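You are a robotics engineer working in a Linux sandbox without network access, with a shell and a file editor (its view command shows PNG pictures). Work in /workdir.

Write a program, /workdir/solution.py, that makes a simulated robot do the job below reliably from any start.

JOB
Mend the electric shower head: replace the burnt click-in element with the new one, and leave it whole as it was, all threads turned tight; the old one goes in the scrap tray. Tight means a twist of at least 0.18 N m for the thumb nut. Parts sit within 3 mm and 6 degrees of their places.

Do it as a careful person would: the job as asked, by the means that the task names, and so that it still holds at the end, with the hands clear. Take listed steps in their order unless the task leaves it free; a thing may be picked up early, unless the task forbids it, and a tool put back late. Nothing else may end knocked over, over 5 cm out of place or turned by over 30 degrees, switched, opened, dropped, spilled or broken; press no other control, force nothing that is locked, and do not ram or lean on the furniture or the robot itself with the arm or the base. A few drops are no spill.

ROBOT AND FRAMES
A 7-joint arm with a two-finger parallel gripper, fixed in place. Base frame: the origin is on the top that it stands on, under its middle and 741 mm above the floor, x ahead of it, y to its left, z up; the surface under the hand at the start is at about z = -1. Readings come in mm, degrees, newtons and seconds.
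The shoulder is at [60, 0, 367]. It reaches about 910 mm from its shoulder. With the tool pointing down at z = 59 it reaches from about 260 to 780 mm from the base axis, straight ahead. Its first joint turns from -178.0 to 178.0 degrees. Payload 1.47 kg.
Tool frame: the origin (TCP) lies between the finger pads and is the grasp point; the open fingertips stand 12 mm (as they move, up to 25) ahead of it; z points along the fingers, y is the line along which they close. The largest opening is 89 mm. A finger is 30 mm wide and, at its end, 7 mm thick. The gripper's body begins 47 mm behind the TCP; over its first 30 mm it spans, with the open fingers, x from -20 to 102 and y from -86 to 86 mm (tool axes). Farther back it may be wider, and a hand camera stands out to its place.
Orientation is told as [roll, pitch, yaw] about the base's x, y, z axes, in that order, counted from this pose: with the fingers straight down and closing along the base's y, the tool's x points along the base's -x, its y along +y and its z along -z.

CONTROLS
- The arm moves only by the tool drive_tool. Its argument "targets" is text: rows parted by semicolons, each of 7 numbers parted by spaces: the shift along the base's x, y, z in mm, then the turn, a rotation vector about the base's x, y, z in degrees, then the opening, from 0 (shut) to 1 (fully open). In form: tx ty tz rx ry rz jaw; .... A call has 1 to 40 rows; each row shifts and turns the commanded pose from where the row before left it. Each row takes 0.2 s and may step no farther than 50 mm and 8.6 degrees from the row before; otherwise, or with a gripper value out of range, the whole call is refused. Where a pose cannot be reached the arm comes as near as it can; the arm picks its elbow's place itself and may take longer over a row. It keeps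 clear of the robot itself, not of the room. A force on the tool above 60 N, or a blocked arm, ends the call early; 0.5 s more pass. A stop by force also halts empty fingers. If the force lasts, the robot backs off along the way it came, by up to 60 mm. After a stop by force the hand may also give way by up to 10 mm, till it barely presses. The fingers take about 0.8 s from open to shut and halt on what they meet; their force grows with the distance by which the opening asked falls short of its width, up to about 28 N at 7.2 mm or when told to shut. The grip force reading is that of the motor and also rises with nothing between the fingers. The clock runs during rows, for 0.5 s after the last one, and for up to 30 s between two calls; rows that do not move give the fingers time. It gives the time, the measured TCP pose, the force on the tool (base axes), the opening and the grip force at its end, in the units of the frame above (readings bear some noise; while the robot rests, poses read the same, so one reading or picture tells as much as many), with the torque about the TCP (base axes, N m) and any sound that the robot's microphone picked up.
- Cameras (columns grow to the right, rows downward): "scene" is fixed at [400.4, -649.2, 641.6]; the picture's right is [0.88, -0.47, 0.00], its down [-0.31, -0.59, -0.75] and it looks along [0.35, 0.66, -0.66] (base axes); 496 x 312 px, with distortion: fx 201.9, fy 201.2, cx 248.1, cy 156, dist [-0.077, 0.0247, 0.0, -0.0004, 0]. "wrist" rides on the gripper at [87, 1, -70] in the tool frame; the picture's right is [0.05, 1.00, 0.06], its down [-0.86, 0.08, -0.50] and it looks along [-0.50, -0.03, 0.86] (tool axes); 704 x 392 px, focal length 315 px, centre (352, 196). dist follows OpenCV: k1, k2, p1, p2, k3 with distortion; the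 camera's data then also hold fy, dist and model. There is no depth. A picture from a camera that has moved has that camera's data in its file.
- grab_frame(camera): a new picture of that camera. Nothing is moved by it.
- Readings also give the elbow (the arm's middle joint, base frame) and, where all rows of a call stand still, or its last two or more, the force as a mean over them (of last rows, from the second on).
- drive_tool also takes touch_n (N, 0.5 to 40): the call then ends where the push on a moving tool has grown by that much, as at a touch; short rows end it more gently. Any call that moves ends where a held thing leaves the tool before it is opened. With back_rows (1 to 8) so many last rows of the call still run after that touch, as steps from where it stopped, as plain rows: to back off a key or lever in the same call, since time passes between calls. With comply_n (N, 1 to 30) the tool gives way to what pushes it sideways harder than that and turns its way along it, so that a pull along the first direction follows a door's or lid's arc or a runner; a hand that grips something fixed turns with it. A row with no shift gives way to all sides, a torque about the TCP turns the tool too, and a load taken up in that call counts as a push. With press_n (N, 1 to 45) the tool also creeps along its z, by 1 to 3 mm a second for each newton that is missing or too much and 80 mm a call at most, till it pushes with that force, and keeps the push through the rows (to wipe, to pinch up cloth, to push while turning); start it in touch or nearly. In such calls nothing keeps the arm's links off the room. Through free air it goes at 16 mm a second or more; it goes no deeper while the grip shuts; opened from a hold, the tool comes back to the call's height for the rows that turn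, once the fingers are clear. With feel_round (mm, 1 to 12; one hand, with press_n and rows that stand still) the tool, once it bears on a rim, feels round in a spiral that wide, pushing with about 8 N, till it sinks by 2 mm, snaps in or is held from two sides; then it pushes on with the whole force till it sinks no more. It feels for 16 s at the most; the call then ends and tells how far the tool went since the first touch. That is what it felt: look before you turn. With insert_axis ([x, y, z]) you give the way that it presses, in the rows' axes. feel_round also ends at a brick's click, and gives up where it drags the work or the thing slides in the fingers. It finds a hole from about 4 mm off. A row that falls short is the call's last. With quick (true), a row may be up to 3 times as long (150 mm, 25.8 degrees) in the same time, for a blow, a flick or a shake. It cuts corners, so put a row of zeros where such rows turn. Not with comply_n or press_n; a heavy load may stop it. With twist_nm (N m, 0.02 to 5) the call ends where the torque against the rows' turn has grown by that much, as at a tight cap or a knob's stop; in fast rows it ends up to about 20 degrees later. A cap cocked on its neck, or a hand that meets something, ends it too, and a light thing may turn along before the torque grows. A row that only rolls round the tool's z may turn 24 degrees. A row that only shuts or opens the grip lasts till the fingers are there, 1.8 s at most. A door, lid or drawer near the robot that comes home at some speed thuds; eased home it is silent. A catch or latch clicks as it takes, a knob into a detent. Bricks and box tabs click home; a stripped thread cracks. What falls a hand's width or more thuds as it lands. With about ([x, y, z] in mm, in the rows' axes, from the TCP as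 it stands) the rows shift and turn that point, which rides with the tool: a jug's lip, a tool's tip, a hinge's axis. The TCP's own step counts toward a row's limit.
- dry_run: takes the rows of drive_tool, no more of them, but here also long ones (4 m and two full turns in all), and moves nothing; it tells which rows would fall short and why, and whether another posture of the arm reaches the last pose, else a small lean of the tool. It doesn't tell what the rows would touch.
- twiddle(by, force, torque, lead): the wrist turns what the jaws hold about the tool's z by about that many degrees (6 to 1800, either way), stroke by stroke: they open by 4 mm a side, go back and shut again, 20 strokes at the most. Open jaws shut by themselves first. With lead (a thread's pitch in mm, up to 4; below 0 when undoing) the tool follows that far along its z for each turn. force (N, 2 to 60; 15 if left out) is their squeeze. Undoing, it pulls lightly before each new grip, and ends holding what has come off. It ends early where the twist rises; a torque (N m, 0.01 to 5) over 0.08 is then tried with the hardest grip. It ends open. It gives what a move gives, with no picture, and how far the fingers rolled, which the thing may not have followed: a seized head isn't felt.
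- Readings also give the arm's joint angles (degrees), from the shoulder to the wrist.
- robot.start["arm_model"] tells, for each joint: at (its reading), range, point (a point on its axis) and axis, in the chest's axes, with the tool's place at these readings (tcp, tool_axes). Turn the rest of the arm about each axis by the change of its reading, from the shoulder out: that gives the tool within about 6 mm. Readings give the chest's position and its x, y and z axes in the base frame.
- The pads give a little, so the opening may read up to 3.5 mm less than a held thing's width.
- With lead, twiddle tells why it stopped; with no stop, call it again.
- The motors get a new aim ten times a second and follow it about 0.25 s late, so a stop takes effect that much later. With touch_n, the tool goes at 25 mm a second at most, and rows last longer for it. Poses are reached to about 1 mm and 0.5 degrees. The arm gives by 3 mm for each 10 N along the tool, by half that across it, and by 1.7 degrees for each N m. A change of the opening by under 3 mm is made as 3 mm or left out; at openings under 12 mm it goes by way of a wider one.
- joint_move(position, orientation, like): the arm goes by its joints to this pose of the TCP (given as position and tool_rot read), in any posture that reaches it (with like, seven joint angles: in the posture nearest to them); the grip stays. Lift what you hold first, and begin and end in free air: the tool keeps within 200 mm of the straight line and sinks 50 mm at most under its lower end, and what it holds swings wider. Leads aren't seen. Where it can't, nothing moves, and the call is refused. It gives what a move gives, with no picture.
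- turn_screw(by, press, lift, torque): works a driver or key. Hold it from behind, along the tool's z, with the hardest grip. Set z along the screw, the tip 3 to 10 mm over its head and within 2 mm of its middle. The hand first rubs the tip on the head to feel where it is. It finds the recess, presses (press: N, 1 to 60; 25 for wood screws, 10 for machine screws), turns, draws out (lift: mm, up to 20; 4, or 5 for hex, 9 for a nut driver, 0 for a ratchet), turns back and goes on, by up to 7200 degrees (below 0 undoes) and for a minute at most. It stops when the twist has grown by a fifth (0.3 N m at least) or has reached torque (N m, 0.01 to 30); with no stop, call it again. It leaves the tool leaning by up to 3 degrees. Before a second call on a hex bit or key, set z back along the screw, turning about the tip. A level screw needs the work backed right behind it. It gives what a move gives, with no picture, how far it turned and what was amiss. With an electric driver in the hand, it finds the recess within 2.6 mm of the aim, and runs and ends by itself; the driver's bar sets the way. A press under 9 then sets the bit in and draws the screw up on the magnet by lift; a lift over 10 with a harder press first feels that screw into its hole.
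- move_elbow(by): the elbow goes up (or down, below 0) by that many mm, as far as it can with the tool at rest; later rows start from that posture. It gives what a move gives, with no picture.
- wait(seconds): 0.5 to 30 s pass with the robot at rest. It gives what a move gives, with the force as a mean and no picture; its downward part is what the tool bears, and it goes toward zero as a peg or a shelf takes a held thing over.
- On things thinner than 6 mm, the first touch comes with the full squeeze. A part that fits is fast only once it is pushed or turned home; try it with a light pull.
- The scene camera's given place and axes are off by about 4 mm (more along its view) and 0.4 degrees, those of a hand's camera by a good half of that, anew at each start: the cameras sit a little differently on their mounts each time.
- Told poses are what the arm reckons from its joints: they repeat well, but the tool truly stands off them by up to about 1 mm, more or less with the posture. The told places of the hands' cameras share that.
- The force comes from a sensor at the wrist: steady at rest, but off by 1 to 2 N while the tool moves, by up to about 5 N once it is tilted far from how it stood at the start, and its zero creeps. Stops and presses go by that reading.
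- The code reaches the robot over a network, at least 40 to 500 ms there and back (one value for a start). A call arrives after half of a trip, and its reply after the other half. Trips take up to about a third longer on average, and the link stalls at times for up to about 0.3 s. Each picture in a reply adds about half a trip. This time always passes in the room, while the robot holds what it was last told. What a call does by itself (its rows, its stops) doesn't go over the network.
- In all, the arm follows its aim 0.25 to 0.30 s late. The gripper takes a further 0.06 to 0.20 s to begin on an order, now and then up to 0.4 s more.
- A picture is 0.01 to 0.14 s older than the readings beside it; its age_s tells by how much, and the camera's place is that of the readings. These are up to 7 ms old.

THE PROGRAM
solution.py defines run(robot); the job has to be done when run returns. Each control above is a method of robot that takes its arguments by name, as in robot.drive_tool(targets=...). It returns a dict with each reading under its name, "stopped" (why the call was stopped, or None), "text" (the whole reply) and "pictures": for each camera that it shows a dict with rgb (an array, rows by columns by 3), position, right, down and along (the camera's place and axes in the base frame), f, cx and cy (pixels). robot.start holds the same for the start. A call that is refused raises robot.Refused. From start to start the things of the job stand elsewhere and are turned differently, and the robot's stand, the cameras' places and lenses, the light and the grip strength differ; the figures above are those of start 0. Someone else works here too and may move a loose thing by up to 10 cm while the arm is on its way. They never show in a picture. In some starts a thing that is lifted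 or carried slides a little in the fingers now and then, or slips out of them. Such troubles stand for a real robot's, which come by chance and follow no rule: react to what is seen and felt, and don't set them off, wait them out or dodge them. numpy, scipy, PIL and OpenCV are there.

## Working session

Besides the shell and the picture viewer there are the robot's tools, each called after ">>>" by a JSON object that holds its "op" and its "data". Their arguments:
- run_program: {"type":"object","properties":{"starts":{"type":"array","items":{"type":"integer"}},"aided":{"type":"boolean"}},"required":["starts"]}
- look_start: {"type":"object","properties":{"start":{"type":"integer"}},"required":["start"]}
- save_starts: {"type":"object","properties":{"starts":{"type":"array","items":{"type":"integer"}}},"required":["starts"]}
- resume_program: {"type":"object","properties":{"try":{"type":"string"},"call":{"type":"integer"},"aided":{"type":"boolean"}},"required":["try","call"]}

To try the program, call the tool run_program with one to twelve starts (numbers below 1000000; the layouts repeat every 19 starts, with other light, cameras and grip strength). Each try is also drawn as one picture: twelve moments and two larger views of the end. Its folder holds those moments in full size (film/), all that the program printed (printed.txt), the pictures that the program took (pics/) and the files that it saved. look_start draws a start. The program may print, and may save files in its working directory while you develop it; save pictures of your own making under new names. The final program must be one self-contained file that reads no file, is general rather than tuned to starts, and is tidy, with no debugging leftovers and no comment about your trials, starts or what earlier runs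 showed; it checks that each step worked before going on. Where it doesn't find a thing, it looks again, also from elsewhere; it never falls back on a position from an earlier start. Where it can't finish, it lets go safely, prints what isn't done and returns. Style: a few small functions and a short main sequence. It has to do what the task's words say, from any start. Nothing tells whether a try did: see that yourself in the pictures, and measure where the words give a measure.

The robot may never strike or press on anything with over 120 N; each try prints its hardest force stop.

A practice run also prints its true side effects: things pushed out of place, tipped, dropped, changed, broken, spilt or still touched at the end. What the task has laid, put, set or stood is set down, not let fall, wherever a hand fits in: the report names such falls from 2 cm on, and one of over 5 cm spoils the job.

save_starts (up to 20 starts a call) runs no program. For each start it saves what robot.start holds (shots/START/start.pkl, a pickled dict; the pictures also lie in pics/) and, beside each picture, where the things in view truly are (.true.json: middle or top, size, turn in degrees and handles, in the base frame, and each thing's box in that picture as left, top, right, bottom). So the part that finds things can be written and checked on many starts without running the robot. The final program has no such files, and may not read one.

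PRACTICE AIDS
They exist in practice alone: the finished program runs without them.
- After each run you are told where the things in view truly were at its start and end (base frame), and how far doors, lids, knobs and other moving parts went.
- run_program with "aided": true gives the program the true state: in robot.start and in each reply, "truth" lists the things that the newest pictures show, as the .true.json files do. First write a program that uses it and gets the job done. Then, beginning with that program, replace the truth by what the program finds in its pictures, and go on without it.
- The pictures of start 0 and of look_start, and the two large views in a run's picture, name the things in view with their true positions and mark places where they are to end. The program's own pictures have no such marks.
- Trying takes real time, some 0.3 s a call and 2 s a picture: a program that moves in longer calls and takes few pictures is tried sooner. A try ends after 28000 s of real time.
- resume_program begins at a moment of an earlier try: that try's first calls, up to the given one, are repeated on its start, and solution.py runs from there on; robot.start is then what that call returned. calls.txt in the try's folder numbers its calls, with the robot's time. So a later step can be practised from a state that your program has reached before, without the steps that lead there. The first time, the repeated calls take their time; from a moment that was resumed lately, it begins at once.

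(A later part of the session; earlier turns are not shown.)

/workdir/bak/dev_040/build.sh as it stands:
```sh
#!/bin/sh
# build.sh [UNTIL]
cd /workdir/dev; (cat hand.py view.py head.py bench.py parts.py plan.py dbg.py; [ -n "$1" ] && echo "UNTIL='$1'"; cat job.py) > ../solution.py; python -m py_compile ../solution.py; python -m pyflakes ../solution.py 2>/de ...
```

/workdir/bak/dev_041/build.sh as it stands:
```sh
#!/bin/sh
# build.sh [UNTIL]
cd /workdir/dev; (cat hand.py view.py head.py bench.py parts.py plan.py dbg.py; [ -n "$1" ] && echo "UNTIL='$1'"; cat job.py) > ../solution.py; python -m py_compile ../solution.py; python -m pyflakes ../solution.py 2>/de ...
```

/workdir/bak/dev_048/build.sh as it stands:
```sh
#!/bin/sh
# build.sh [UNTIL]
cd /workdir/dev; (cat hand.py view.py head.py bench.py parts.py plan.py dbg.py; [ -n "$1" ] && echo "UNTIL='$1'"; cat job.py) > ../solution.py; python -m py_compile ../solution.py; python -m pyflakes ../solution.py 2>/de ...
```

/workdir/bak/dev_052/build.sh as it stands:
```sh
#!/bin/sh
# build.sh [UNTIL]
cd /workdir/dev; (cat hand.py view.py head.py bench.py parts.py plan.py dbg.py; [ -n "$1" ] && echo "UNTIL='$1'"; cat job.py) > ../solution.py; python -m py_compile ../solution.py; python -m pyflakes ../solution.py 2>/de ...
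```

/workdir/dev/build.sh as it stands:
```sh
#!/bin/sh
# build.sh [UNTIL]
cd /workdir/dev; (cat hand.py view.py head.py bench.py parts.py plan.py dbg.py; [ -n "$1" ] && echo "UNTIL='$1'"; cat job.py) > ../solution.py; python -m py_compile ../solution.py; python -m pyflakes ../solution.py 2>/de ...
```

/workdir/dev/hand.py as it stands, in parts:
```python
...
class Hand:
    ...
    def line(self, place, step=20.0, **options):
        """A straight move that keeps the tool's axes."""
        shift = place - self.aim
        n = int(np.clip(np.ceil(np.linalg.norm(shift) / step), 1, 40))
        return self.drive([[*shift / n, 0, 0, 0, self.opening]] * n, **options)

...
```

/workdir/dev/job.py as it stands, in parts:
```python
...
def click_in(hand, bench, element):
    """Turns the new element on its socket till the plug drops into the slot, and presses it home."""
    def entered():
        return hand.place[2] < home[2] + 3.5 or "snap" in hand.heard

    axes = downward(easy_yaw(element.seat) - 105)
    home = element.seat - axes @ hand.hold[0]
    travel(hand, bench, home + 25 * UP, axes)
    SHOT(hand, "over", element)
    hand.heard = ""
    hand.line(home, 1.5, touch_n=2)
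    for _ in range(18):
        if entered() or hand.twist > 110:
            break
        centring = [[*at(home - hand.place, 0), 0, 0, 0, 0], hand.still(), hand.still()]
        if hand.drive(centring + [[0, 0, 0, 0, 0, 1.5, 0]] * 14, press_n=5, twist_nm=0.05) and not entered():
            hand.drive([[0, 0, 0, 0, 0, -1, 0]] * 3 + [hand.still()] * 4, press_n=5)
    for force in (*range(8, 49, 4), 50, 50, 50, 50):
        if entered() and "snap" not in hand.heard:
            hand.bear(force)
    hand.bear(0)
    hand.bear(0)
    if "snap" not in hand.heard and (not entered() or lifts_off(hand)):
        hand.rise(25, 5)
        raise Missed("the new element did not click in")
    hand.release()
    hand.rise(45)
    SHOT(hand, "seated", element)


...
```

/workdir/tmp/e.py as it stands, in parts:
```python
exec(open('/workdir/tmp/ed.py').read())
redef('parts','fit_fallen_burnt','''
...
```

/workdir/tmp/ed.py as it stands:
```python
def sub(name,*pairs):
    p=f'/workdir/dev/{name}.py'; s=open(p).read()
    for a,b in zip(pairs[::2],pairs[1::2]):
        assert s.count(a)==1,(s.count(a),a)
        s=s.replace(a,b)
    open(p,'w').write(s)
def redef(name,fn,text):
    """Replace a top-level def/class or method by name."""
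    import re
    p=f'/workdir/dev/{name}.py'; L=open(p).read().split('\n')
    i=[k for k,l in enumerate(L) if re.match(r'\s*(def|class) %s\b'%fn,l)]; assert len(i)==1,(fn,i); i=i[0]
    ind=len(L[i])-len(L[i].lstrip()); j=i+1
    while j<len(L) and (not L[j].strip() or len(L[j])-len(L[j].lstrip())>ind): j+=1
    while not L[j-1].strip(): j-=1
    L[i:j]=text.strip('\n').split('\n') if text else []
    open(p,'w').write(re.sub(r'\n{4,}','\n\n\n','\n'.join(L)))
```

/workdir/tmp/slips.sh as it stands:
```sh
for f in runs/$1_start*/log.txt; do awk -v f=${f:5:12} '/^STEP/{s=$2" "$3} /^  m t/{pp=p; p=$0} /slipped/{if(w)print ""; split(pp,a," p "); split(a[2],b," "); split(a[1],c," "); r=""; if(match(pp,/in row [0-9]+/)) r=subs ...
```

```bash
cd /workdir && grep -n -B12 -A8 "does not sit" runs/053_start144/log.txt | cut -c1-230; bash tmp/slips.sh 053
```

```text
406-  m t 749.2 n 1  p 627.7 181.4 108.8 d 0.2 -0.4 0.1 tw 15 ln 0 F 0.4 -0.7 0.0 Tz 0.0 w 72.1 j 16 41 2 97 -2 43 -14  
407-SEEN 51 chamber 0.99 [628.51 180.81  32.94] tilt 0 way 0 from last 1.4 err [ 0.51 -1.19 -0.06] yaw 15.0 tilt 0
408-  m t 751.9 n 10 touch=4 p 627.6 182.0 64.0 d 0.1 0.2 0.3 tw 15 ln 0 F 0.6 -0.7 -0.1 Tz 0.0 w 72.1 j 16 46 2 96 -2 38 -14  
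409-  m t 753.6 n 1  p 627.5 182.0 64.0 d -0.0 0.2 0.3 tw 15 ln 0 F 0.5 -0.6 -0.1 Tz 0.0 w 52.1 j 16 46 2 96 -2 38 -14  
410-  m t 755.2 n 5  p 627.3 181.5 108.7 d -0.2 -0.3 0.0 tw 15 ln 0 F 0.6 -0.6 -0.9 Tz 0.0 w 52.1 j 16 41 2 97 -2 43 -14  
411-  m t 760.2 n 21  p 437.4 87.0 169.8 d 0.1 -0.1 -0.7 tw -10 ln 0 F 0.9 -0.8 -0.5 Tz -0.01 w 51.3 j 14 1 -2 145 0 34 10  
412-SHOT 52 over chamber true-thought [ 0.91  0.07 -5.74] yaw -12.0 tilt 0
413-  m t 761.9 n 5 touch=4 p 437.4 86.9 155.3 d 0.1 -0.2 -0.2 tw -10 ln 0 F 0.7 -0.6 -0.7 Tz 0.0 w 51.3 j 14 3 -1 146 0 31 10  
414-  m t 768.1 n 34 touch=4,compl=1.5 p 438.2 87.3 103.5 d 0.9 0.2 0.0 tw -10 ln 0 F 0.4 -0.9 0.6 Tz 0.0 w 51.3 j 14 13 -1 146 1 22 10 TOUCH 29 
415-  m t 785.1 n 2 press=8,feel_=4 p 438.5 87.2 103.6 d 0.0 0.0 2.2 tw -9 ln 0 F -6.6 1.7 9.6 Tz -0.01 w 51.3 j 14 13 -1 146 1 22 8  
416-seated chamber 6.93
417-  m t 788.5 n 14  p 440.5 85.4 169.3 d 2.0 -1.8 -1.2 tw -9 ln 0 F 0.5 -0.5 -0.7 Tz 0.0 w 51.3 j 14 2 -1 145 0 34 9  
418:Trying again: the chamber does not sit right
419-drop cost chamber 1.83
420-  m t 793.6 n 20  p 523.1 -71.3 78.4 d 2.7 -2.2 -1.6 tw -19 ln 0 F 0.7 -0.7 -0.9 Tz -0.01 w 51.3 j 0 27 -8 129 8 24 13  
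421-  m t 795.7 n 17 touch=1.5 p 523.1 -71.5 70.1 d 0.0 -0.2 0.0 tw -19 ln 0 F 0.6 -0.6 0.1 Tz -0.01 w 51.3 j 0 29 -8 128 9 24 12 TOUCH 8: 
422-  m t 796.8 n 12 touch=1.5 p 523.0 -71.4 70.1 d -0.1 -0.1 0.0 tw -19 ln 0 F 0.3 -0.6 0.0 Tz 0.0 w 51.3 j 0 28 -8 128 9 24 12 TOUCH 2: 
423-set down chamber 6.1
424-  m t 798.0 n 1  p 523.0 -71.4 70.0 d -0.1 -0.1 -0.1 tw -19 ln 0 F 0.5 -0.8 -0.2 Tz 0.0 w 68.0 j 0 29 -8 128 9 24 12  
425-  m t 799.2 n 3  p 522.6 -70.9 115.0 d -0.5 0.4 -0.1 tw -19 ln 0 F 0.4 -0.8 -0.3 Tz 0.0 w 68.0 j 1 22 -9 129 7 30 14  
426-SHOT 53 parked chamber true-thought [ 1.06  0.43 -6.04] yaw -42.0 tilt 0
053_start137 out strainer t561.9 row 16 n19 touch=30 at 449.5 -258.4 202.9 -> SEEN 31 strainer 0.77  tilt 42 way 51 from last 79.4 true 98
053_start143 stand 77.4 t101.5 row 8 n28  at 822.6 37.6 63.7 -> SEEN 21 new element 0.85  tilt 94 way -141 from last 32.0 true 95
053_start144 out thumb t369.1  n19 touch=1.5 at 340.7 269.1 49.5 -> SEEN 27 thumb nut 0.99  tilt 57 way 105 from last 4.3 true 57
```

```bash
cd /workdir && sed -n 322,334p runs/053_start136/log.txt | cut -c1-170; echo ...; sed -n 378,410p runs/053_start136/log.txt | cut -c1-170
```

```text
  m t 666.5 n 1  p 13.4 -455.1 35.5 d 0.2 0.2 0.5 tw -15 ln 0 F -0.2 -0.1 1.4 Tz -0.02 w 24.1 j -94 33 -2 129 4 18 12  
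  m t 668.3 n 5  p 12.9 -454.7 79.4 d -0.3 0.6 -0.6 tw -15 ln 0 F -0.3 -0.3 0.8 Tz -0.03 w 24.1 j -93 26 -3 131 3 24 12  
  m t 673.9 n 23  p 219.9 -393.3 95.3 d -0.0 0.1 0.4 tw -105 ln 0 F -0.2 -0.1 0.9 Tz -0.02 w 24.1 j -69 19 1 138 -1 23 106  
SHOT 39 over new element true-thought [ 0.48  0.38 -2.87] yaw 22.0 tilt 0
  m t 677.4 n 17 touch=2 p 220.0 -393.3 81.3 d 0.1 0.1 -0.0 tw -105 ln 0 F -0.2 -0.1 1.7 Tz -0.03 w 24.1 j -68 21 1 138 -1 21 106 TOUCH 12 
  m t 682.0 n 17 press=5,twist=0.05 p 219.8 -393.2 81.2 d 0.0 0.0 1.4 tw -84 ln 0 F -0.4 0.3 4.6 Tz -0.04 w 24.1 j -73 21 4 138 -4 21 87  
  m t 686.1 n 17 press=5,twist=0.05 p 220.0 -393.6 81.3 d 0.0 0.0 1.3 tw -63 ln 0 F -0.3 -0.1 4.5 Tz -0.05 w 24.1 j -76 22 7 138 -8 21 69  
  m t 690.4 n 17 press=5,twist=0.05 p 220.2 -393.5 81.2 d 0.0 0.0 1.4 tw -42 ln 0 F -0.2 -0.1 4.6 Tz -0.05 w 24.1 j -80 22 11 138 -11 21 50  
  m t 693.6 n 17 press=5,twist=0.05 p 219.6 -393.2 74.9 d 0.0 0.0 0.0 tw -30 ln 0 F -0.3 -0.7 1.1 Tz -0.04 w 24.1 j -82 23 12 138 -14 20 40 TWIST 13 
  m t 695.7 n 7 press=5 p 219.1 -394.1 74.6 d 0.0 0.0 1.6 tw -33 ln 0 F -0.3 0.7 6.4 Tz -0.02 w 24.1 j -81 23 12 138 -13 20 43  
  m t 697.9 n 17 press=5,twist=0.05 p 219.7 -393.2 74.7 d 0.0 0.0 0.0 tw -30 ln 0 F 0.1 -0.4 2.5 Tz -0.04 w 24.1 j -81 23 12 138 -14 20 41 TWIST 7: 
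  m t 700.1 n 7 press=5 p 219.8 -393.5 74.6 d 0.0 0.0 1.4 tw -33 ln 0 F 0.1 -0.3 3.7 Tz -0.04 w 24.1 j -80 23 11 138 -13 20 43  
  m t 702.2 n 17 press=5,twist=0.05 p 219.4 -393.4 74.7 d 0.0 0.0 0.0 tw -29 ln 0 F 0.0 -0.4 2.2 Tz -0.03 w 24.5 j -82 23 12 138 -13 20 39 TWIST 7: 
...
grip cost new element 0.57
  m t 788.4 n 0 JUMP=0.7/1 p 12.1 -444.4 80.4 d 0.4 0.1 0.3 tw -15 ln 0 F -0.4 -0.2 1.0 Tz -0.04 w 88.7 j -96 24 0 133 0 23 15  
  m t 789.9 n 1  p 11.9 -444.3 80.3 d 0.3 0.3 0.3 tw -15 ln 0 F -0.5 -0.2 0.9 Tz -0.04 w 43.2 j -96 24 0 133 0 23 15  
SEEN 43 new element 0.94 [  12.59 -444.56   18.07] tilt 0 way 0 from last 1.0 err [0.59 0.44 0.07] yaw 78.0 tilt 0
  m t 793.1 n 10 touch=4 p 11.2 -444.3 35.5 d -0.4 0.3 0.5 tw -15 ln 0 F -0.4 -0.4 1.1 Tz -0.03 w 43.2 j -96 32 -1 132 1 16 15  
  m t 794.5 n 1  p 11.3 -444.1 35.5 d -0.3 0.5 0.5 tw -15 ln 0 F -0.3 -0.5 1.1 Tz -0.03 w 24.5 j -96 32 -1 132 1 16 15  
  m t 796.3 n 5  p 11.5 -444.4 80.0 d -0.1 0.2 0.0 tw -15 ln 0 F -0.4 -0.3 0.5 Tz -0.03 w 24.5 j -95 24 -1 133 1 23 14  
  m t 801.7 n 22  p 220.3 -393.3 95.3 d 0.5 0.1 0.4 tw -105 ln 0 F -0.5 -0.3 0.8 Tz -0.04 w 24.5 j -72 19 4 138 -3 23 108  
SHOT 44 over new element true-thought [0.98 0.4  0.13] yaw 17.0 tilt 1
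  m t 805.5 n 17 touch=2 p 219.8 -393.6 78.5 d -0.1 -0.2 0.0 tw -105 ln 0 F -0.5 -0.4 1.3 Tz -0.04 w 24.5 j -71 22 3 138 -3 20 108 TOUCH 13 
  m t 810.1 n 17 press=5,twist=0.05 p 219.9 -393.6 78.5 d 0.0 0.0 1.2 tw -84 ln 0 F -0.4 -0.3 4.0 Tz -0.05 w 24.5 j -75 22 6 138 -7 21 90  
  m t 814.3 n 17 press=5,twist=0.05 p 219.8 -393.2 78.5 d 0.0 0.0 1.3 tw -63 ln 0 F -0.4 -0.1 4.2 Tz -0.04 w 24.5 j -79 22 10 138 -11 21 71  
  m t 819.3 n 17 press=5,twist=0.05 p 219.9 -393.3 78.4 d 0.0 0.0 1.3 tw -42 ln 0 F -0.3 0.0 4.5 Tz -0.05 w 24.5 j -83 22 13 138 -14 21 53  
  m t 823.2 n 17 press=5,twist=0.05 p 219.3 -393.2 72.5 d 0.0 0.0 0.0 tw -26 ln 0 F -0.2 -0.6 0.8 Tz -0.05 w 24.5 j -86 24 15 138 -18 20 39 TWIST 16 
  m t 824.2 n 1  p 219.3 -393.7 71.9 d -0.0 -0.5 2.0 tw -26 ln 0 F -0.4 0.5 4.5 Tz -0.04 w 24.5 j -86 24 15 137 -18 20 39  
  m t 825.1 n 1  p 219.3 -393.9 71.8 d -0.1 -0.8 4.7 tw -26 ln 0 F -0.7 1.9 10.1 Tz -0.06 w 24.5 j -86 24 15 137 -18 20 39  
  m t 826.1 n 1  p 219.4 -394.0 71.7 d 0.1 -1.2 6.8 tw -26 ln 0 F -1.5 4.0 15.2 Tz -0.07 w 24.5 j -85 24 15 137 -18 20 39  
  m t 827.1 n 1  p 219.3 -393.6 70.7 d 0.1 -1.3 7.6 tw -26 ln 0 F -2.4 3.6 17.3 Tz -0.08 w 24.5 j -85 24 15 137 -18 20 39  snap
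  m t 828.1 n 1  p 219.3 -393.6 70.7 d 0.4 -1.8 2.2 tw -26 ln 0 F -0.2 -2.3 3.9 Tz -0.1 w 24.5 j -85 24 15 138 -18 20 39  
  m t 829.1 n 1  p 219.3 -393.5 70.7 d 0.3 -1.5 1.2 tw -26 ln 0 F 0.3 -3.6 1.3 Tz -0.12 w 24.5 j -85 24 14 138 -18 20 39  
  m t 830.5 n 1  p 218.8 -392.0 70.3 d -0.2 0.0 0.8 tw -26 ln 0 F -0.1 -0.3 0.8 Tz -0.04 w 40.1 j -85 24 14 138 -18 19 39  
  m t 831.9 n 3  p 218.9 -392.2 115.2 d -0.1 -0.2 0.7 tw -26 ln 0 F -0.2 -0.2 0.8 Tz -0.05 w 40.1 j -88 16 19 139 -12 26 35  
SHOT 45 seated new element true-thought [ 0.44 -0.55  0.53] yaw 96.0 tilt 0
STEP back spacer 831.9
  m t 833.6 n 2  p 219.1 -391.1 161.4 d 0.1 0.9 -0.1 tw -26 ln 0 F -0.2 -0.3 0.6 Tz -0.04 w 40.1 j -89 8 21 139 -6 33 30  
  m t 836.4 n 0 JUMP=0.2/1 p 352.4 1.2 161.6 d -0.2 -0.1 0.0 tw 1 ln 10 F -0.5 -0.3 0.5 Tz -0.03 w 40.1 j 0 -20 1 173 1 17 -2  
  m t 837.8 n 3  p 352.5 1.6 71.2 d -0.1 0.3 -0.3 tw 1 ln 10 F -0.3 -0.4 0.6 Tz -0.02 w 88.7 j -2 11 2 171 0 -11 -1  
SEEN 46 spacer 1.00 [366.19   6.81  -3.38] tilt 0 way 0 from last 0.7 err [-0.81  0.81 -0.38] yaw -16.0 tilt 0
grip cost spacer 0.51
  m t 839.7 n 0 JUMP=0.2/0 p 366.2 7.0 63.3 d 0.0 0.1 0.1 tw -0 ln 0 F -0.4 -0.4 0.7 Tz -0.04 w 88.7 j 1 12 0 161 0 6 0  
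  m t 841.1 n 1  p 366.5 6.9 63.4 d 0.3 0.1 0.2 tw -0 ln 0 F -0.3 -0.4 0.8 Tz -0.04 w 58.8 j 1 12 0 161 0 6 0  
SEEN 47 spacer 0.99 [366.19   6.81  -3.38] tilt 0 way 0 from last 0.0 err [-0.81  0.81 -0.38] yaw -16.0 tilt 0
  m t 844.3 n 10 touch=4 p 366.1 6.8 18.6 d -0.1 -0.0 0.4 tw -0 ln 0 F -0.3 -0.3 0.7 Tz -0.03 w 58.8 j 1 25 0 158 0 -3 0  
```

```bash
cd /workdir && cat tmp/slips.sh; ls runs | cut -c1-3 | uniq | tr '\n' ' '; for r in $(ls runs | cut -c1-3 | uniq); do bash tmp/slips.sh $r 2>/dev/null; done | cut -c1-150
```

```text
for f in runs/$1_start*/log.txt; do awk -v f=${f:5:12} '/^STEP/{s=$2" "$3} /^  m t/{pp=p; p=$0} /slipped/{if(w)print ""; split(pp,a," p "); split(a[2],b," "); split(a[1],c," "); r=""; if(match(pp,/in row [0-9]+/)) r=substr(pp,RSTART+3,RLENGTH-3); printf "%s %s t%s %s n%s %s at %s %s %s",f,s,c[3],r,c[5],c[6],b[1],b[2],b[3]; w=1} w&&/^SEEN/&&$0~/err/{sub(/\[[^]]*\]/,""); sub(/err.*tilt/,"true"); print " ->",$0; w=0} END{if(w)print ""}' $f; done | cut -c1-190
002 003 004 005 006 008 009 010 011 012 013 014 015 016 017 018 019 020 021 022 023 024 025 026 027 028 029 030 031 032 033 034 035 036 037 038 039 040 041 042 043 044 045 046 047 048 049 050 051 052 053 031_start3/l stand 60.2 t74.3  n5  at 178.7 -524.2 67.6 -> SEEN 17 new element 0.43  pin 169 from last 26.6 true 95
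032_start0/l screw 936.6 t952.6  n3  at 78.2 351.5 171.9 -> SEEN 74 thumb nut 0.55  up from last 28.3 true 0
032_start1/l stand 58.0 t116.6  n1  at 560.8 76.6 19.4 -> SEEN 23 new element 0.19  pin -88 from last 22.3 true 95
032_start11/ stand 59.9 t73.2  n5  at 464.9 -38.6 74.5 -> SEEN 17 new element 0.00  pin 95 from last 19.3 true 95
034_start0/l toss 55.6 t203.2  n1  at 533.7 91.2 82.4 -> SEEN 31 thumb nut 0.94  tilt 54 way 86 from last 58.3 true 180
034_start0/l toss 55.6 t380.3  n1  at 536.9 -100.1 45.6 -> SEEN 60 thumb nut 0.95  tilt 180 way 168 from last 5.6 true 180
034_start0/l toss 420.2 t716.1  n1  at 536.2 -100.1 28.7 -> SEEN 101 thumb nut 0.67  tilt 90 way -80 from last 123.8 true 90
037_start1/l stand 57.4 t71.3 row 7 n22  at 598.0 166.9 44.8 -> SEEN 18 new element 0.86  tilt 94 way -5 from last 19.4 true 95
037_start15/ stand 63.7 t79.3 row 6 n40  at 706.9 229.6 63.2 -> SEEN 19 new element 0.83  tilt 94 way 52 from last 56.6 true 95
037_start15/ stand 63.7 t111.1 row 24 n40  at 668.0 -4.4 54.7 -> SEEN 23 new element 0.86  tilt 94 way -37 from last 29.6 true 95
038_start26/ out thumb t284.0 row 26 n26  at 406.4 318.3 50.9 -> SEEN 25 thumb nut 0.96  tilt 57 way 126 from last 19.3 true 57
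038_start32/ out thumb t198.6 row 15 n22  at 619.3 154.6 66.9 -> SEEN 27 thumb nut 0.98  tilt 90 way 83 from last 46.5 true 90
038_start8/l click 674.4 t692.1 row 19 n21  at 444.6 -60.9 138.2 -> SEEN 50 new element 0.92  tilt 0 way 0 from last 1.8 true 0
039_start22/ stand 74.5 t93.0 row 10 n13  at 62.7 -528.6 48.7 -> SEEN 21 new element 0.67  tilt 94 way -105 from last 93.6 true 95
039_start32/ stand 72.0 t131.0 row 6 n16  at 512.4 105.5 61.8 -> SEEN 25 new element 0.82  tilt 94 way 112 from last 6.5 true 95
039_start32/ back thumb t820.3  n11 twist=0.12,press=3 at 579.1 438.7 130.5 -> SEEN 69 thumb nut 0.75  tilt 90 way 125 from last 129.2 true 0
039_start33/ back thumb t1211.2  n11 twist=0.12,press=3 at 545.5 188.0 137.5 -> SEEN 86 thumb nut 0.98  tilt 180 way -161 from last 39.0 true 180
039_start35/ out spray t462.6 row 25 n26  at 409.4 -207.0 88.6 -> SEEN 28 spray plate 0.96  tilt 0 way 0 from last 4.2 true 0
039_start35/ back thumb t1148.1 row 1 n19  at 556.5 -295.7 74.9 -> SEEN 77 thumb nut 0.96  tilt 57 way -122 from last 3.1 true 0
039_start35/ back thumb t1201.9 row 5 n5  at 568.9 -251.5 75.0 -> SEEN 85 thumb nut 0.96  tilt 90 way -117 from last 86.4 true 90
040_start101 out spray t471.8  n16 touch=1.5 at 302.8 -251.6 62.8 -> SEEN 28 spray plate 0.99  tilt 0 way 0 from last 4.0 true 0
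040_start101 back chamber t788.5 row 6 n18  at 347.3 -76.1 187.7 -> SEEN 50 chamber 0.98  tilt 0 way 0 from last 23.6 true 0
040_start103 click 742.4 t804.4 row 7 n21  at 504.7 -155.3 173.1 -> SEEN 63 new element 0.92  tilt 0 way 0 from last 26.6 true 0
040_start107 stand 261.5 t666.9 row 5 n5  at 533.1 -24.3 63.0 -> SEEN 105 new element 0.65  tilt 94 way 152 from last 41.6 true 95
040_start107 out thumb t1360.8 row 13 n16  at 222.4 341.4 81.0 -> SEEN 177 thumb nut 0.42  tilt 57 way -156 from last 119.8 true 90
040_start33/ back thumb t1120.4 row 12 n21  at 431.9 -53.8 122.3 -> SEEN 72 thumb nut 1.00  tilt 0 way 0 from last 30.4 true 0
040_start37/ out chamber t926.5 row 5 n32  at 480.8 131.5 229.2 -> SEEN 108 scrap tray 0.74  tilt 0 way 0 from last 1.2 true 0
040_start37/ back chamber t1424.8 row 6 n31  at 602.7 -95.5 108.5 -> SEEN 184 chamber 1.00  tilt 90 way 93 from last 37.2 true 90
041_start117 stand 96.1 t121.3 row 11 n14  at 56.4 -528.0 47.9 -> SEEN 22 new element 0.83  tilt 94 way 104 from last 24.6 true 94
041_start117 click 606.1 t626.7 row 23 n23  at 220.2 -395.1 112.1 -> SEEN 46 new element 0.12  tilt 94 way 34 from last 151.8 true 110
041_start118 out thumb t292.0 row 15 n22  at 539.1 -24.7 98.9 -> SEEN 34 thumb nut 0.96  tilt 180 way 158 from last 176.5 true 90
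041_start120 out thumb t325.3 row 23 n23  at 589.9 -337.3 45.9 -> SEEN 26 thumb nut 0.98  tilt 0 way 0 from last 5.8 true 0
044_start116 stand 130.2 t221.4 row 1 n25  at 661.6 259.0 64.2 -> SEEN 32 new element 0.87  tilt 94 way 56 from last 37.4 true 95
045_start126 back spray t858.7 row 7 n25  at 503.7 54.2 163.6 -> SEEN 68 spray plate 0.99  tilt 0 way 0 from last 12.0 true 0
045_start126 back spray t878.8 row 4 n23  at 504.8 42.2 150.7 -> SEEN 71 spray plate 0.98  tilt 0 way 0 from last 0.0 true 0
045_start130 out thumb t320.0 row 24 n24  at 418.0 -270.3 51.9 -> SEEN 34 thumb nut 1.00  tilt 180 way 148 from last 61.8 true 180
045_start130 back chamber t889.4 row 6 n37  at 303.1 229.5 221.4 -> SEEN 71 chamber 0.98  tilt 90 way 135 from last 85.4 true 90
045_start130 back chamber t1185.4 row 5 n5  at 407.0 -154.3 110.9 -> SEEN 114 chamber 0.99  tilt 0 way 0 from last 10.4 true 0
045_start132 out spray t555.4 row 6 n25  at 477.4 98.3 217.1 -> SEEN 43 spray plate 0.04  tilt 0 way 0 from last 160.0 true 6
049_start12/ out restrictor t575.9 row 31 n31  at 632.3 -18.6 40.9 -> SEEN 43 restrictor 0.97  tilt 0 way 0 from last 37.3 true 0
049_start4/l out strainer t1585.5 row 11 n19 touch=30 at 448.4 -258.7 183.2 -> SEEN 226 strainer 0.99  tilt 24 way -113 from last 11.3 true 24
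050_start3/l out chamber t554.0 row 19 n20  at 131.1 -248.3 106.5 -> SEEN 32 chamber 0.99  tilt 90 way 136 from last 29.2 true 90
050_start4/l scrap 811.4 t827.7 row 7 n25  at 459.6 -259.6 222.3 -> SEEN 50 burnt element 0.83  tilt 57 way -100 from last 83.9 true 94
052_start15/ out spray t548.5 row 5 n27  at 527.2 86.6 214.6 -> SEEN 34 spray plate 1.00  tilt 0 way 0 from last 22.6 true 0
052_start8/l drop 645.8 t954.7 row 9 n27  at 423.7 -424.5 68.3 -> SEEN 59 burnt element 0.96  tilt 94 way 128 from last 31.0 true 95
052_start8/l drop 645.8 t977.9 row 5 n5  at 452.3 -415.8 70.8 -> SEEN 62 burnt element 0.95  tilt 94 way 129 from last 6.7 true 95
052_start8/l drop 1119.2 t1192.2 row 40 n40  at 546.8 -431.3 67.0 -> SEEN 83 new element 0.89  tilt 94 way 137 from last 11.1 true 95
053_start137 out strainer t561.9 row 16 n19 touch=30 at 449.5 -258.4 202.9 -> SEEN 31 strainer 0.77  tilt 42 way 51 from last 79.4 true 98
053_start143 stand 77.4 t101.5 row 8 n28  at 822.6 37.6 63.7 -> SEEN 21 new element 0.85  tilt 94 way -141 from last 32.0 true 95
053_start144 out thumb t369.1  n19 touch=1.5 at 340.7 269.1 49.5 -> SEEN 27 thumb nut 0.99  tilt 57 way 105 from last 4.3 true 57
```

```bash
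cd /workdir && cat dev/slip2.py dev/e9.py
```

```text
RNG=np.random.default_rng(int(_time.time()*1000)%100000); ARMED=[None]; DONE=set()
_drive=Hand.drive; _carry=carry
def carry(hand,bench,place,axes):
    p=hand.held; out=apart(hand.aim,p.seat)<12; back=apart(place,p.seat)<12
    if (out or back) and (id(p),out) not in DONE:
        DONE.add((id(p),out))
        if RNG.random()<CHANCE.get(p.name,(0,0))[int(back)]: ARMED[0]=(p.seat,RNG.uniform(0,25 if 'nut' in p.name else 60))
    return _carry(hand,bench,place,axes)
def drive(self,rows,**o):
    if self.held and ARMED[0] is not None and not o:
        (c,r),ARMED[0]=ARMED[0],None
        rows=np.array(rows,float); P=self.aim+np.cumsum(rows[:,:3],0)
        i=int(abs(apart(P.T,c)-r).argmin()); part=self.held
        rows=rows[:i+1]; rows[max(i-1,0):,6]=self.width+8
        self.held=None; _drive(self,rows); self.held=part; self.release()
        print('EMULATED SLIP',part.name,'r %.0f'%apart(P[i],c))
        self.robot.wait(seconds=1)
        raise Missed('emulated slip')
    return _drive(self,rows,**o)
Hand.drive=drive

RNG=np.random.default_rng(int(_time.time()*1000)%100000)
def scrap(hand,bench,tray):
    old=Part("burnt element",bench.head); new=[p for p in bench.parts if p.name=="new element"][0]
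    for part in (old,new,new,old,new,old):
        n=[0]
        def put(hand,bench,part):
            n[0]+=1
            if n[0]>1: return park(hand,bench,part)
            axes=downward(easy_yaw(part.seat)); home=part.seat-axes@hand.hold[0]
            off=UP*RNG.uniform(9,70) if RNG.random()<0.35 else level(RNG.uniform(0,360))*RNG.uniform(3,40)+90*UP
            travel(hand,bench,home+off,axes); hand.release(8); print('EMULATED SLIP',part.name,'r %.0f z %.0f'%(apart(off,(0,0)),off[2])); hand.robot.wait(seconds=1.5)
            raise Missed('emulated slip')
        STEP('drop',hand); move(hand,bench,part,put)
    raise KeyError('until')
```

```bash
cd /workdir && python - <<'E'
exec(open('/workdir/tmp/ed.py').read())
sub('job','return hand.place[2] < home[2] + 3.5 or "snap" in hand.heard','return hand.place[2] < max(home[2] + 3.5, touched - 4.5) or "snap" in hand.heard',
"""    hand.line(home, 1.5, touch_n=2)
""","""    hand.line(home, 1.5, touch_n=2)
    touched = min(hand.place[2], home[2] + 15)
""")
E
sh dev/build.sh; df -h /workdir | tail -1; du -sh runs
```

```text
1582 ../solution.py
/dev/vda        252G   16G   66G  19% /
14G	runs
```

>>> {"op": "run_program", "data": {"starts": [145,146,147,148,149,150,151,152,153,154,155,156], "aided": true}}

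```text
start 145: the program ran to its end; ended at 1213 s after 593 calls; force stops 0; side effects: none; picture: runs/054_start145/film.png
truly, at the start (base frame, mm): spray plate middle [402.0, 224.0, 104.0], turned 5.0 degrees; new element middle [355.0, 94.0, 4.0], turned -169.0 degrees; thumb nut middle [408.0, 153.0, 100.0], turned -168.0 degrees; thumb nut middle [474.0, 294.0, 99.0], turned 5.0 degrees; thumb nut middle [319.0, 280.0, 100.0], turned 131.0 degrees; scrap tray top [199.0, 218.0, -5.0], turned -176.0 degrees; scrap tray middle [199.0, 218.0, 5.0], turned -176.0 degrees; leaflet middle [370.0, 584.0, 122.0], turned 4.0 degrees
truly, at the end (base frame, mm): spray plate middle [402.0, 223.0, 104.0], turned 5.0 degrees; thumb nut middle [408.0, 153.0, 99.0], turned 11.0 degrees; thumb nut middle [474.0, 294.0, 99.0], turned 158.0 degrees; thumb nut middle [319.0, 280.0, 99.0], turned 176.0 degrees; burnt click-in element middle [198.0, 221.0, 20.0], turned -15.0 degrees; scrap tray top [199.0, 218.0, -5.0], turned -176.0 degrees; scrap tray middle [199.0, 218.0, 5.0], turned -176.0 degrees; leaflet middle [370.0, 584.0, 122.0], turned 4.0 degrees

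start 146: the program ran to its end; ended at 1234 s after 620 calls; force stops 0; side effects: none; picture: runs/054_start146/film.png
truly, at the start (base frame, mm): spray plate middle [515.0, 354.0, 113.0], turned 13.0 degrees; new element middle [759.0, 399.0, 10.0], turned 57.0 degrees; thumb nut middle [532.0, 284.0, 108.0], turned 129.0 degrees; thumb nut middle [577.0, 437.0, 109.0], turned 127.0 degrees; thumb nut middle [421.0, 400.0, 108.0], turned 13.0 degrees; scrap tray top [321.0, 287.0, 1.0], turned 111.0 degrees; scrap tray middle [321.0, 287.0, 11.0], turned 111.0 degrees
truly, at the end (base frame, mm): spray plate middle [515.0, 355.0, 113.0], turned 14.0 degrees; thumb nut middle [532.0, 284.0, 108.0], turned 15.0 degrees; thumb nut middle [577.0, 437.0, 108.0], turned 114.0 degrees; thumb nut middle [421.0, 400.0, 108.0], turned 142.0 degrees; burnt click-in element middle [322.0, 288.0, 26.0], turned 15.0 degrees; scrap tray top [322.0, 287.0, 1.0], turned 111.0 degrees; leaflet middle [338.0, 622.0, 133.0], turned 10.0 degrees; scrap tray middle [322.0, 287.0, 11.0], turned 111.0 degrees

start 147: the program ran to its end; ended at 1239 s after 577 calls; force stops 0; side effects: none; picture: runs/054_start147/film.png
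truly, at the start (base frame, mm): spray plate middle [458.0, 122.0, 120.0], turned -4.0 degrees; new element middle [388.0, 32.0, 14.0], turned -145.0 degrees; thumb nut middle [453.0, 46.0, 117.0], turned -112.0 degrees; thumb nut middle [546.0, 186.0, 116.0], turned 105.0 degrees; thumb nut middle [378.0, 197.0, 115.0], turned -4.0 degrees; scrap tray top [300.0, 189.0, 3.0], turned 104.0 degrees; leaflet middle [427.0, 413.0, 139.0], turned 2.0 degrees; scrap tray middle [300.0, 189.0, 14.0], turned 104.0 degrees
truly, at the end (base frame, mm): spray plate middle [459.0, 122.0, 120.0], turned -4.0 degrees; thumb nut middle [453.0, 46.0, 115.0], turned 143.0 degrees; thumb nut middle [546.0, 186.0, 115.0], turned 23.0 degrees; thumb nut middle [378.0, 197.0, 115.0], turned 28.0 degrees; burnt click-in element middle [301.0, 190.0, 30.0], turned 30.0 degrees; scrap tray top [301.0, 189.0, 3.0], turned 104.0 degrees; leaflet middle [427.0, 413.0, 139.0], turned 2.0 degrees; scrap tray middle [301.0, 189.0, 14.0], turned 104.0 degrees

start 148: the program ran to its end; ended at 1252 s after 611 calls; force stops 0; side effects: none; picture: runs/054_start148/film.png
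truly, at the start (base frame, mm): spray plate middle [507.0, 92.0, 112.0], turned 4.0 degrees; new element middle [698.0, 284.0, 6.0], turned 51.0 degrees; thumb nut middle [512.0, 16.0, 107.0], turned 4.0 degrees; thumb nut middle [585.0, 168.0, 107.0], turned 4.0 degrees; thumb nut middle [418.0, 155.0, 108.0], turned 79.0 degrees; scrap tray top [338.0, 56.0, -4.0], turned 160.0 degrees; scrap tray middle [338.0, 56.0, 6.0], turned 160.0 degrees
truly, at the end (base frame, mm): spray plate middle [507.0, 92.0, 112.0], turned 5.0 degrees; thumb nut middle [512.0, 16.0, 107.0], turned 68.0 degrees; thumb nut middle [585.0, 168.0, 107.0], turned 53.0 degrees; thumb nut middle [418.0, 155.0, 107.0], turned 43.0 degrees; burnt click-in element middle [341.0, 56.0, 23.0], turned -31.0 degrees; scrap tray top [338.0, 56.0, -4.0], turned 160.0 degrees; scrap tray middle [338.0, 56.0, 6.0], turned 160.0 degrees; leaflet middle [405.0, 414.0, 124.0], turned 6.0 degrees

start 149: the program ran to its end; ended at 1412 s after 615 calls; force stops 0; side effects: none; picture: runs/054_start149/film.png
truly, at the start (base frame, mm): spray plate middle [537.0, -18.0, 119.0], turned -11.0 degrees; new element middle [688.0, 58.0, 11.0], turned -136.0 degrees; thumb nut middle [522.0, -94.0, 114.0], turned 165.0 degrees; thumb nut middle [633.0, 35.0, 113.0], turned -11.0 degrees; thumb nut middle [466.0, 66.0, 113.0], turned -11.0 degrees; scrap tray top [342.0, 86.0, 1.0], turned -93.0 degrees
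truly, at the end (base frame, mm): spray plate middle [536.0, -19.0, 119.0], turned -11.0 degrees; thumb nut middle [522.0, -94.0, 113.0], turned -159.0 degrees; thumb nut middle [633.0, 35.0, 113.0], turned 25.0 degrees; thumb nut middle [466.0, 66.0, 113.0], turned 27.0 degrees; burnt click-in element middle [345.0, 86.0, 28.0], turned 30.0 degrees; scrap tray top [342.0, 86.0, 1.0], turned -93.0 degrees; scrap tray middle [342.0, 86.0, 11.0], turned -93.0 degrees; leaflet middle [644.0, 231.0, 126.0], turned -13.0 degrees

start 150: the program ran to its end; ended at 1465 s after 730 calls; force stops 0; side effects: none; picture: runs/054_start150/film.png
truly, at the start (base frame, mm): spray plate middle [541.0, 178.0, 113.0], turned 0.0 degrees; new element middle [684.0, 194.0, 13.0], turned 75.0 degrees; thumb nut middle [541.0, 107.0, 110.0], turned -123.0 degrees; thumb nut middle [619.0, 242.0, 109.0], turned -26.0 degrees; thumb nut middle [463.0, 242.0, 109.0], turned 36.0 degrees; scrap tray top [333.0, 238.0, 4.0], turned -11.0 degrees
truly, at the end (base frame, mm): spray plate middle [541.0, 177.0, 113.0], turned 0.0 degrees; thumb nut middle [541.0, 107.0, 108.0], turned 23.0 degrees; thumb nut middle [619.0, 242.0, 108.0], turned -24.0 degrees; thumb nut middle [463.0, 242.0, 108.0], turned 56.0 degrees; burnt click-in element middle [334.0, 239.0, 29.0], turned 30.0 degrees; scrap tray top [334.0, 238.0, 4.0], turned -11.0 degrees; scrap tray middle [334.0, 238.0, 15.0], turned -11.0 degrees; leaflet middle [591.0, 467.0, 142.0], turned 5.0 degrees

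start 151: the program ran to its end; ended at 1584 s after 686 calls; force stops 0; side effects: none; picture: runs/054_start151/film.png
truly, at the start (base frame, mm): spray plate middle [476.0, 121.0, 114.0], turned 10.0 degrees; new element middle [571.0, 244.0, 10.0], turned -178.0 degrees; thumb nut middle [488.0, 48.0, 111.0], turned 94.0 degrees; thumb nut middle [544.0, 200.0, 109.0], turned -179.0 degrees; thumb nut middle [385.0, 173.0, 109.0], turned -101.0 degrees; scrap tray top [267.0, 200.0, 1.0], turned 30.0 degrees; leaflet middle [416.0, 474.0, 138.0], turned 11.0 degrees; scrap tray middle [267.0, 200.0, 11.0], turned 30.0 degrees
truly, at the end (base frame, mm): spray plate middle [475.0, 120.0, 114.0], turned 10.0 degrees; thumb nut middle [488.0, 48.0, 109.0], turned -175.0 degrees; thumb nut middle [544.0, 200.0, 109.0], turned 58.0 degrees; thumb nut middle [385.0, 173.0, 109.0], turned 147.0 degrees; burnt click-in element middle [268.0, 201.0, 27.0], turned 29.0 degrees; scrap tray top [267.0, 200.0, 1.0], turned 30.0 degrees; scrap tray middle [267.0, 200.0, 11.0], turned 30.0 degrees; leaflet middle [416.0, 474.0, 138.0], turned 11.0 degrees

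start 152: the program ran to its end; ended at 1297 s after 652 calls; force stops 0; side effects: none; picture: runs/054_start152/film.png
truly, at the start (base frame, mm): spray plate middle [458.0, 193.0, 113.0], turned 14.0 degrees; new element middle [569.0, 5.0, 12.0], turned -66.0 degrees; thumb nut middle [475.0, 124.0, 108.0], turned 142.0 degrees; thumb nut middle [518.0, 274.0, 108.0], turned 14.0 degrees; thumb nut middle [367.0, 237.0, 108.0], turned -135.0 degrees; scrap tray top [270.0, 131.0, 3.0], turned 17.0 degrees; leaflet middle [485.0, 507.0, 129.0], turned 20.0 degrees
truly, at the end (base frame, mm): spray plate middle [459.0, 193.0, 112.0], turned 14.0 degrees; thumb nut middle [475.0, 124.0, 108.0], turned 104.0 degrees; thumb nut middle [518.0, 274.0, 108.0], turned 87.0 degrees; thumb nut middle [367.0, 237.0, 108.0], turned 157.0 degrees; burnt click-in element middle [272.0, 133.0, 28.0], turned 0.0 degrees; scrap tray top [270.0, 131.0, 3.0], turned 17.0 degrees; scrap tray middle [270.0, 131.0, 14.0], turned 17.0 degrees; leaflet middle [485.0, 507.0, 129.0], turned 20.0 degrees

start 153: the program ran to its end; ended at 1575 s after 660 calls; force stops 0; side effects: none; picture: runs/054_start153/film.png
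truly, at the start (base frame, mm): spray plate middle [457.0, 274.0, 109.0], turned 14.0 degrees; new element middle [575.0, 229.0, 5.0], turned 19.0 degrees; thumb nut middle [476.0, 202.0, 106.0], turned 97.0 degrees; thumb nut middle [520.0, 359.0, 107.0], turned 83.0 degrees; thumb nut middle [362.0, 319.0, 104.0], turned 14.0 degrees; scrap tray top [290.0, 219.0, -5.0], turned 95.0 degrees
truly, at the end (base frame, mm): spray plate middle [457.0, 274.0, 109.0], turned 14.0 degrees; thumb nut middle [476.0, 202.0, 104.0], turned 98.0 degrees; thumb nut middle [520.0, 359.0, 104.0], turned 179.0 degrees; thumb nut middle [362.0, 319.0, 104.0], turned 132.0 degrees; burnt click-in element middle [291.0, 219.0, 22.0], turned 75.0 degrees; scrap tray top [290.0, 219.0, -5.0], turned 95.0 degrees; leaflet middle [297.0, 505.0, 119.0], turned 15.0 degrees; scrap tray middle [290.0, 219.0, 5.0], turned 95.0 degrees

start 154: the program ran to its end; ended at 1452 s after 688 calls; force stops 0; side effects: none; picture: runs/054_start154/film.png
truly, at the start (base frame, mm): spray plate middle [426.0, 252.0, 115.0], turned 9.0 degrees; new element middle [606.0, 307.0, 6.0], turned 29.0 degrees; thumb nut middle [438.0, 175.0, 112.0], turned -84.0 degrees; thumb nut middle [499.0, 336.0, 111.0], turned -31.0 degrees; thumb nut middle [329.0, 308.0, 110.0], turned 9.0 degrees; scrap tray top [266.0, 329.0, -4.0], turned -2.0 degrees
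truly, at the end (base frame, mm): spray plate middle [425.0, 252.0, 115.0], turned 9.0 degrees; thumb nut middle [438.0, 175.0, 110.0], turned 17.0 degrees; thumb nut middle [499.0, 336.0, 110.0], turned -160.0 degrees; thumb nut middle [329.0, 308.0, 110.0], turned 115.0 degrees; burnt click-in element middle [263.0, 332.0, 24.0], turned 89.0 degrees; scrap tray top [266.0, 329.0, -4.0], turned -2.0 degrees; scrap tray middle [266.0, 329.0, 7.0], turned -2.0 degrees; leaflet middle [362.0, 584.0, 128.0], turned 2.0 degrees

start 155: the program ran to its end; ended at 738 s after 290 calls; force stops 0; side effects: none; picture: runs/054_start155/film.png
truly, at the start (base frame, mm): spray plate middle [199.0, -395.0, 111.0], turned -87.0 degrees; new element middle [181.0, -527.0, 5.0], turned 147.0 degrees; thumb nut middle [124.0, -399.0, 105.0], turned -87.0 degrees; thumb nut middle [272.0, -473.0, 105.0], turned -87.0 degrees; thumb nut middle [262.0, -308.0, 107.0], turned -65.0 degrees; scrap tray top [206.0, -120.0, -5.0], turned -79.0 degrees; scrap tray middle [206.0, -120.0, 5.0], turned -79.0 degrees; leaflet middle [493.0, -436.0, 131.0], turned -99.0 degrees
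truly, at the end (base frame, mm): coil spacer middle [219.0, -393.0, 77.0], turned -87.0 degrees; heating chamber middle [312.0, -277.0, 20.0], turned -53.0 degrees; strainer disc middle [353.0, -105.0, -2.0], turned -31.0 degrees; flow restrictor middle [75.0, -493.0, 1.0], turned -90.0 degrees; spray plate middle [83.0, -606.0, 13.0], turned -105.0 degrees; new element middle [13.0, -457.0, 18.0], turned -105.0 degrees; thumb nut middle [7.0, -356.0, 2.0], turned -118.0 degrees; thumb nut middle [53.0, -295.0, 2.0], turned -133.0 degrees; thumb nut middle [339.0, -206.0, 2.0], turned 157.0 degrees; burnt click-in element middle [220.0, -394.0, 53.0], turned -87.0 degrees; scrap tray top [206.0, -120.0, -5.0], turned -79.0 degrees; leaflet middle [493.0, -436.0, 131.0], turned -99.0 degrees; scrap tray middle [206.0, -120.0, 5.0], turned -79.0 degrees

start 156: the program ran to its end; ended at 1271 s after 597 calls; force stops 0; side effects: none; picture: runs/054_start156/film.png
truly, at the start (base frame, mm): spray plate middle [452.0, -238.0, 121.0], turned 170.0 degrees; new element middle [247.0, -161.0, 13.0], turned 120.0 degrees; thumb nut middle [466.0, -162.0, 117.0], turned 180.0 degrees; thumb nut middle [357.0, -292.0, 117.0], turned -178.0 degrees; thumb nut middle [523.0, -322.0, 116.0], turned 170.0 degrees; scrap tray top [680.0, -212.0, 3.0], turned -164.0 degrees; leaflet middle [429.0, -561.0, 136.0], turned 176.0 degrees; scrap tray middle [680.0, -212.0, 14.0], turned -164.0 degrees
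truly, at the end (base frame, mm): spray plate middle [453.0, -239.0, 121.0], turned 170.0 degrees; thumb nut middle [466.0, -162.0, 116.0], turned -81.0 degrees; thumb nut middle [357.0, -292.0, 116.0], turned -75.0 degrees; thumb nut middle [523.0, -322.0, 116.0], turned 159.0 degrees; leaflet middle [429.0, -561.0, 136.0], turned 176.0 degrees; scrap tray middle [680.0, -212.0, 14.0], turned -164.0 degrees
```

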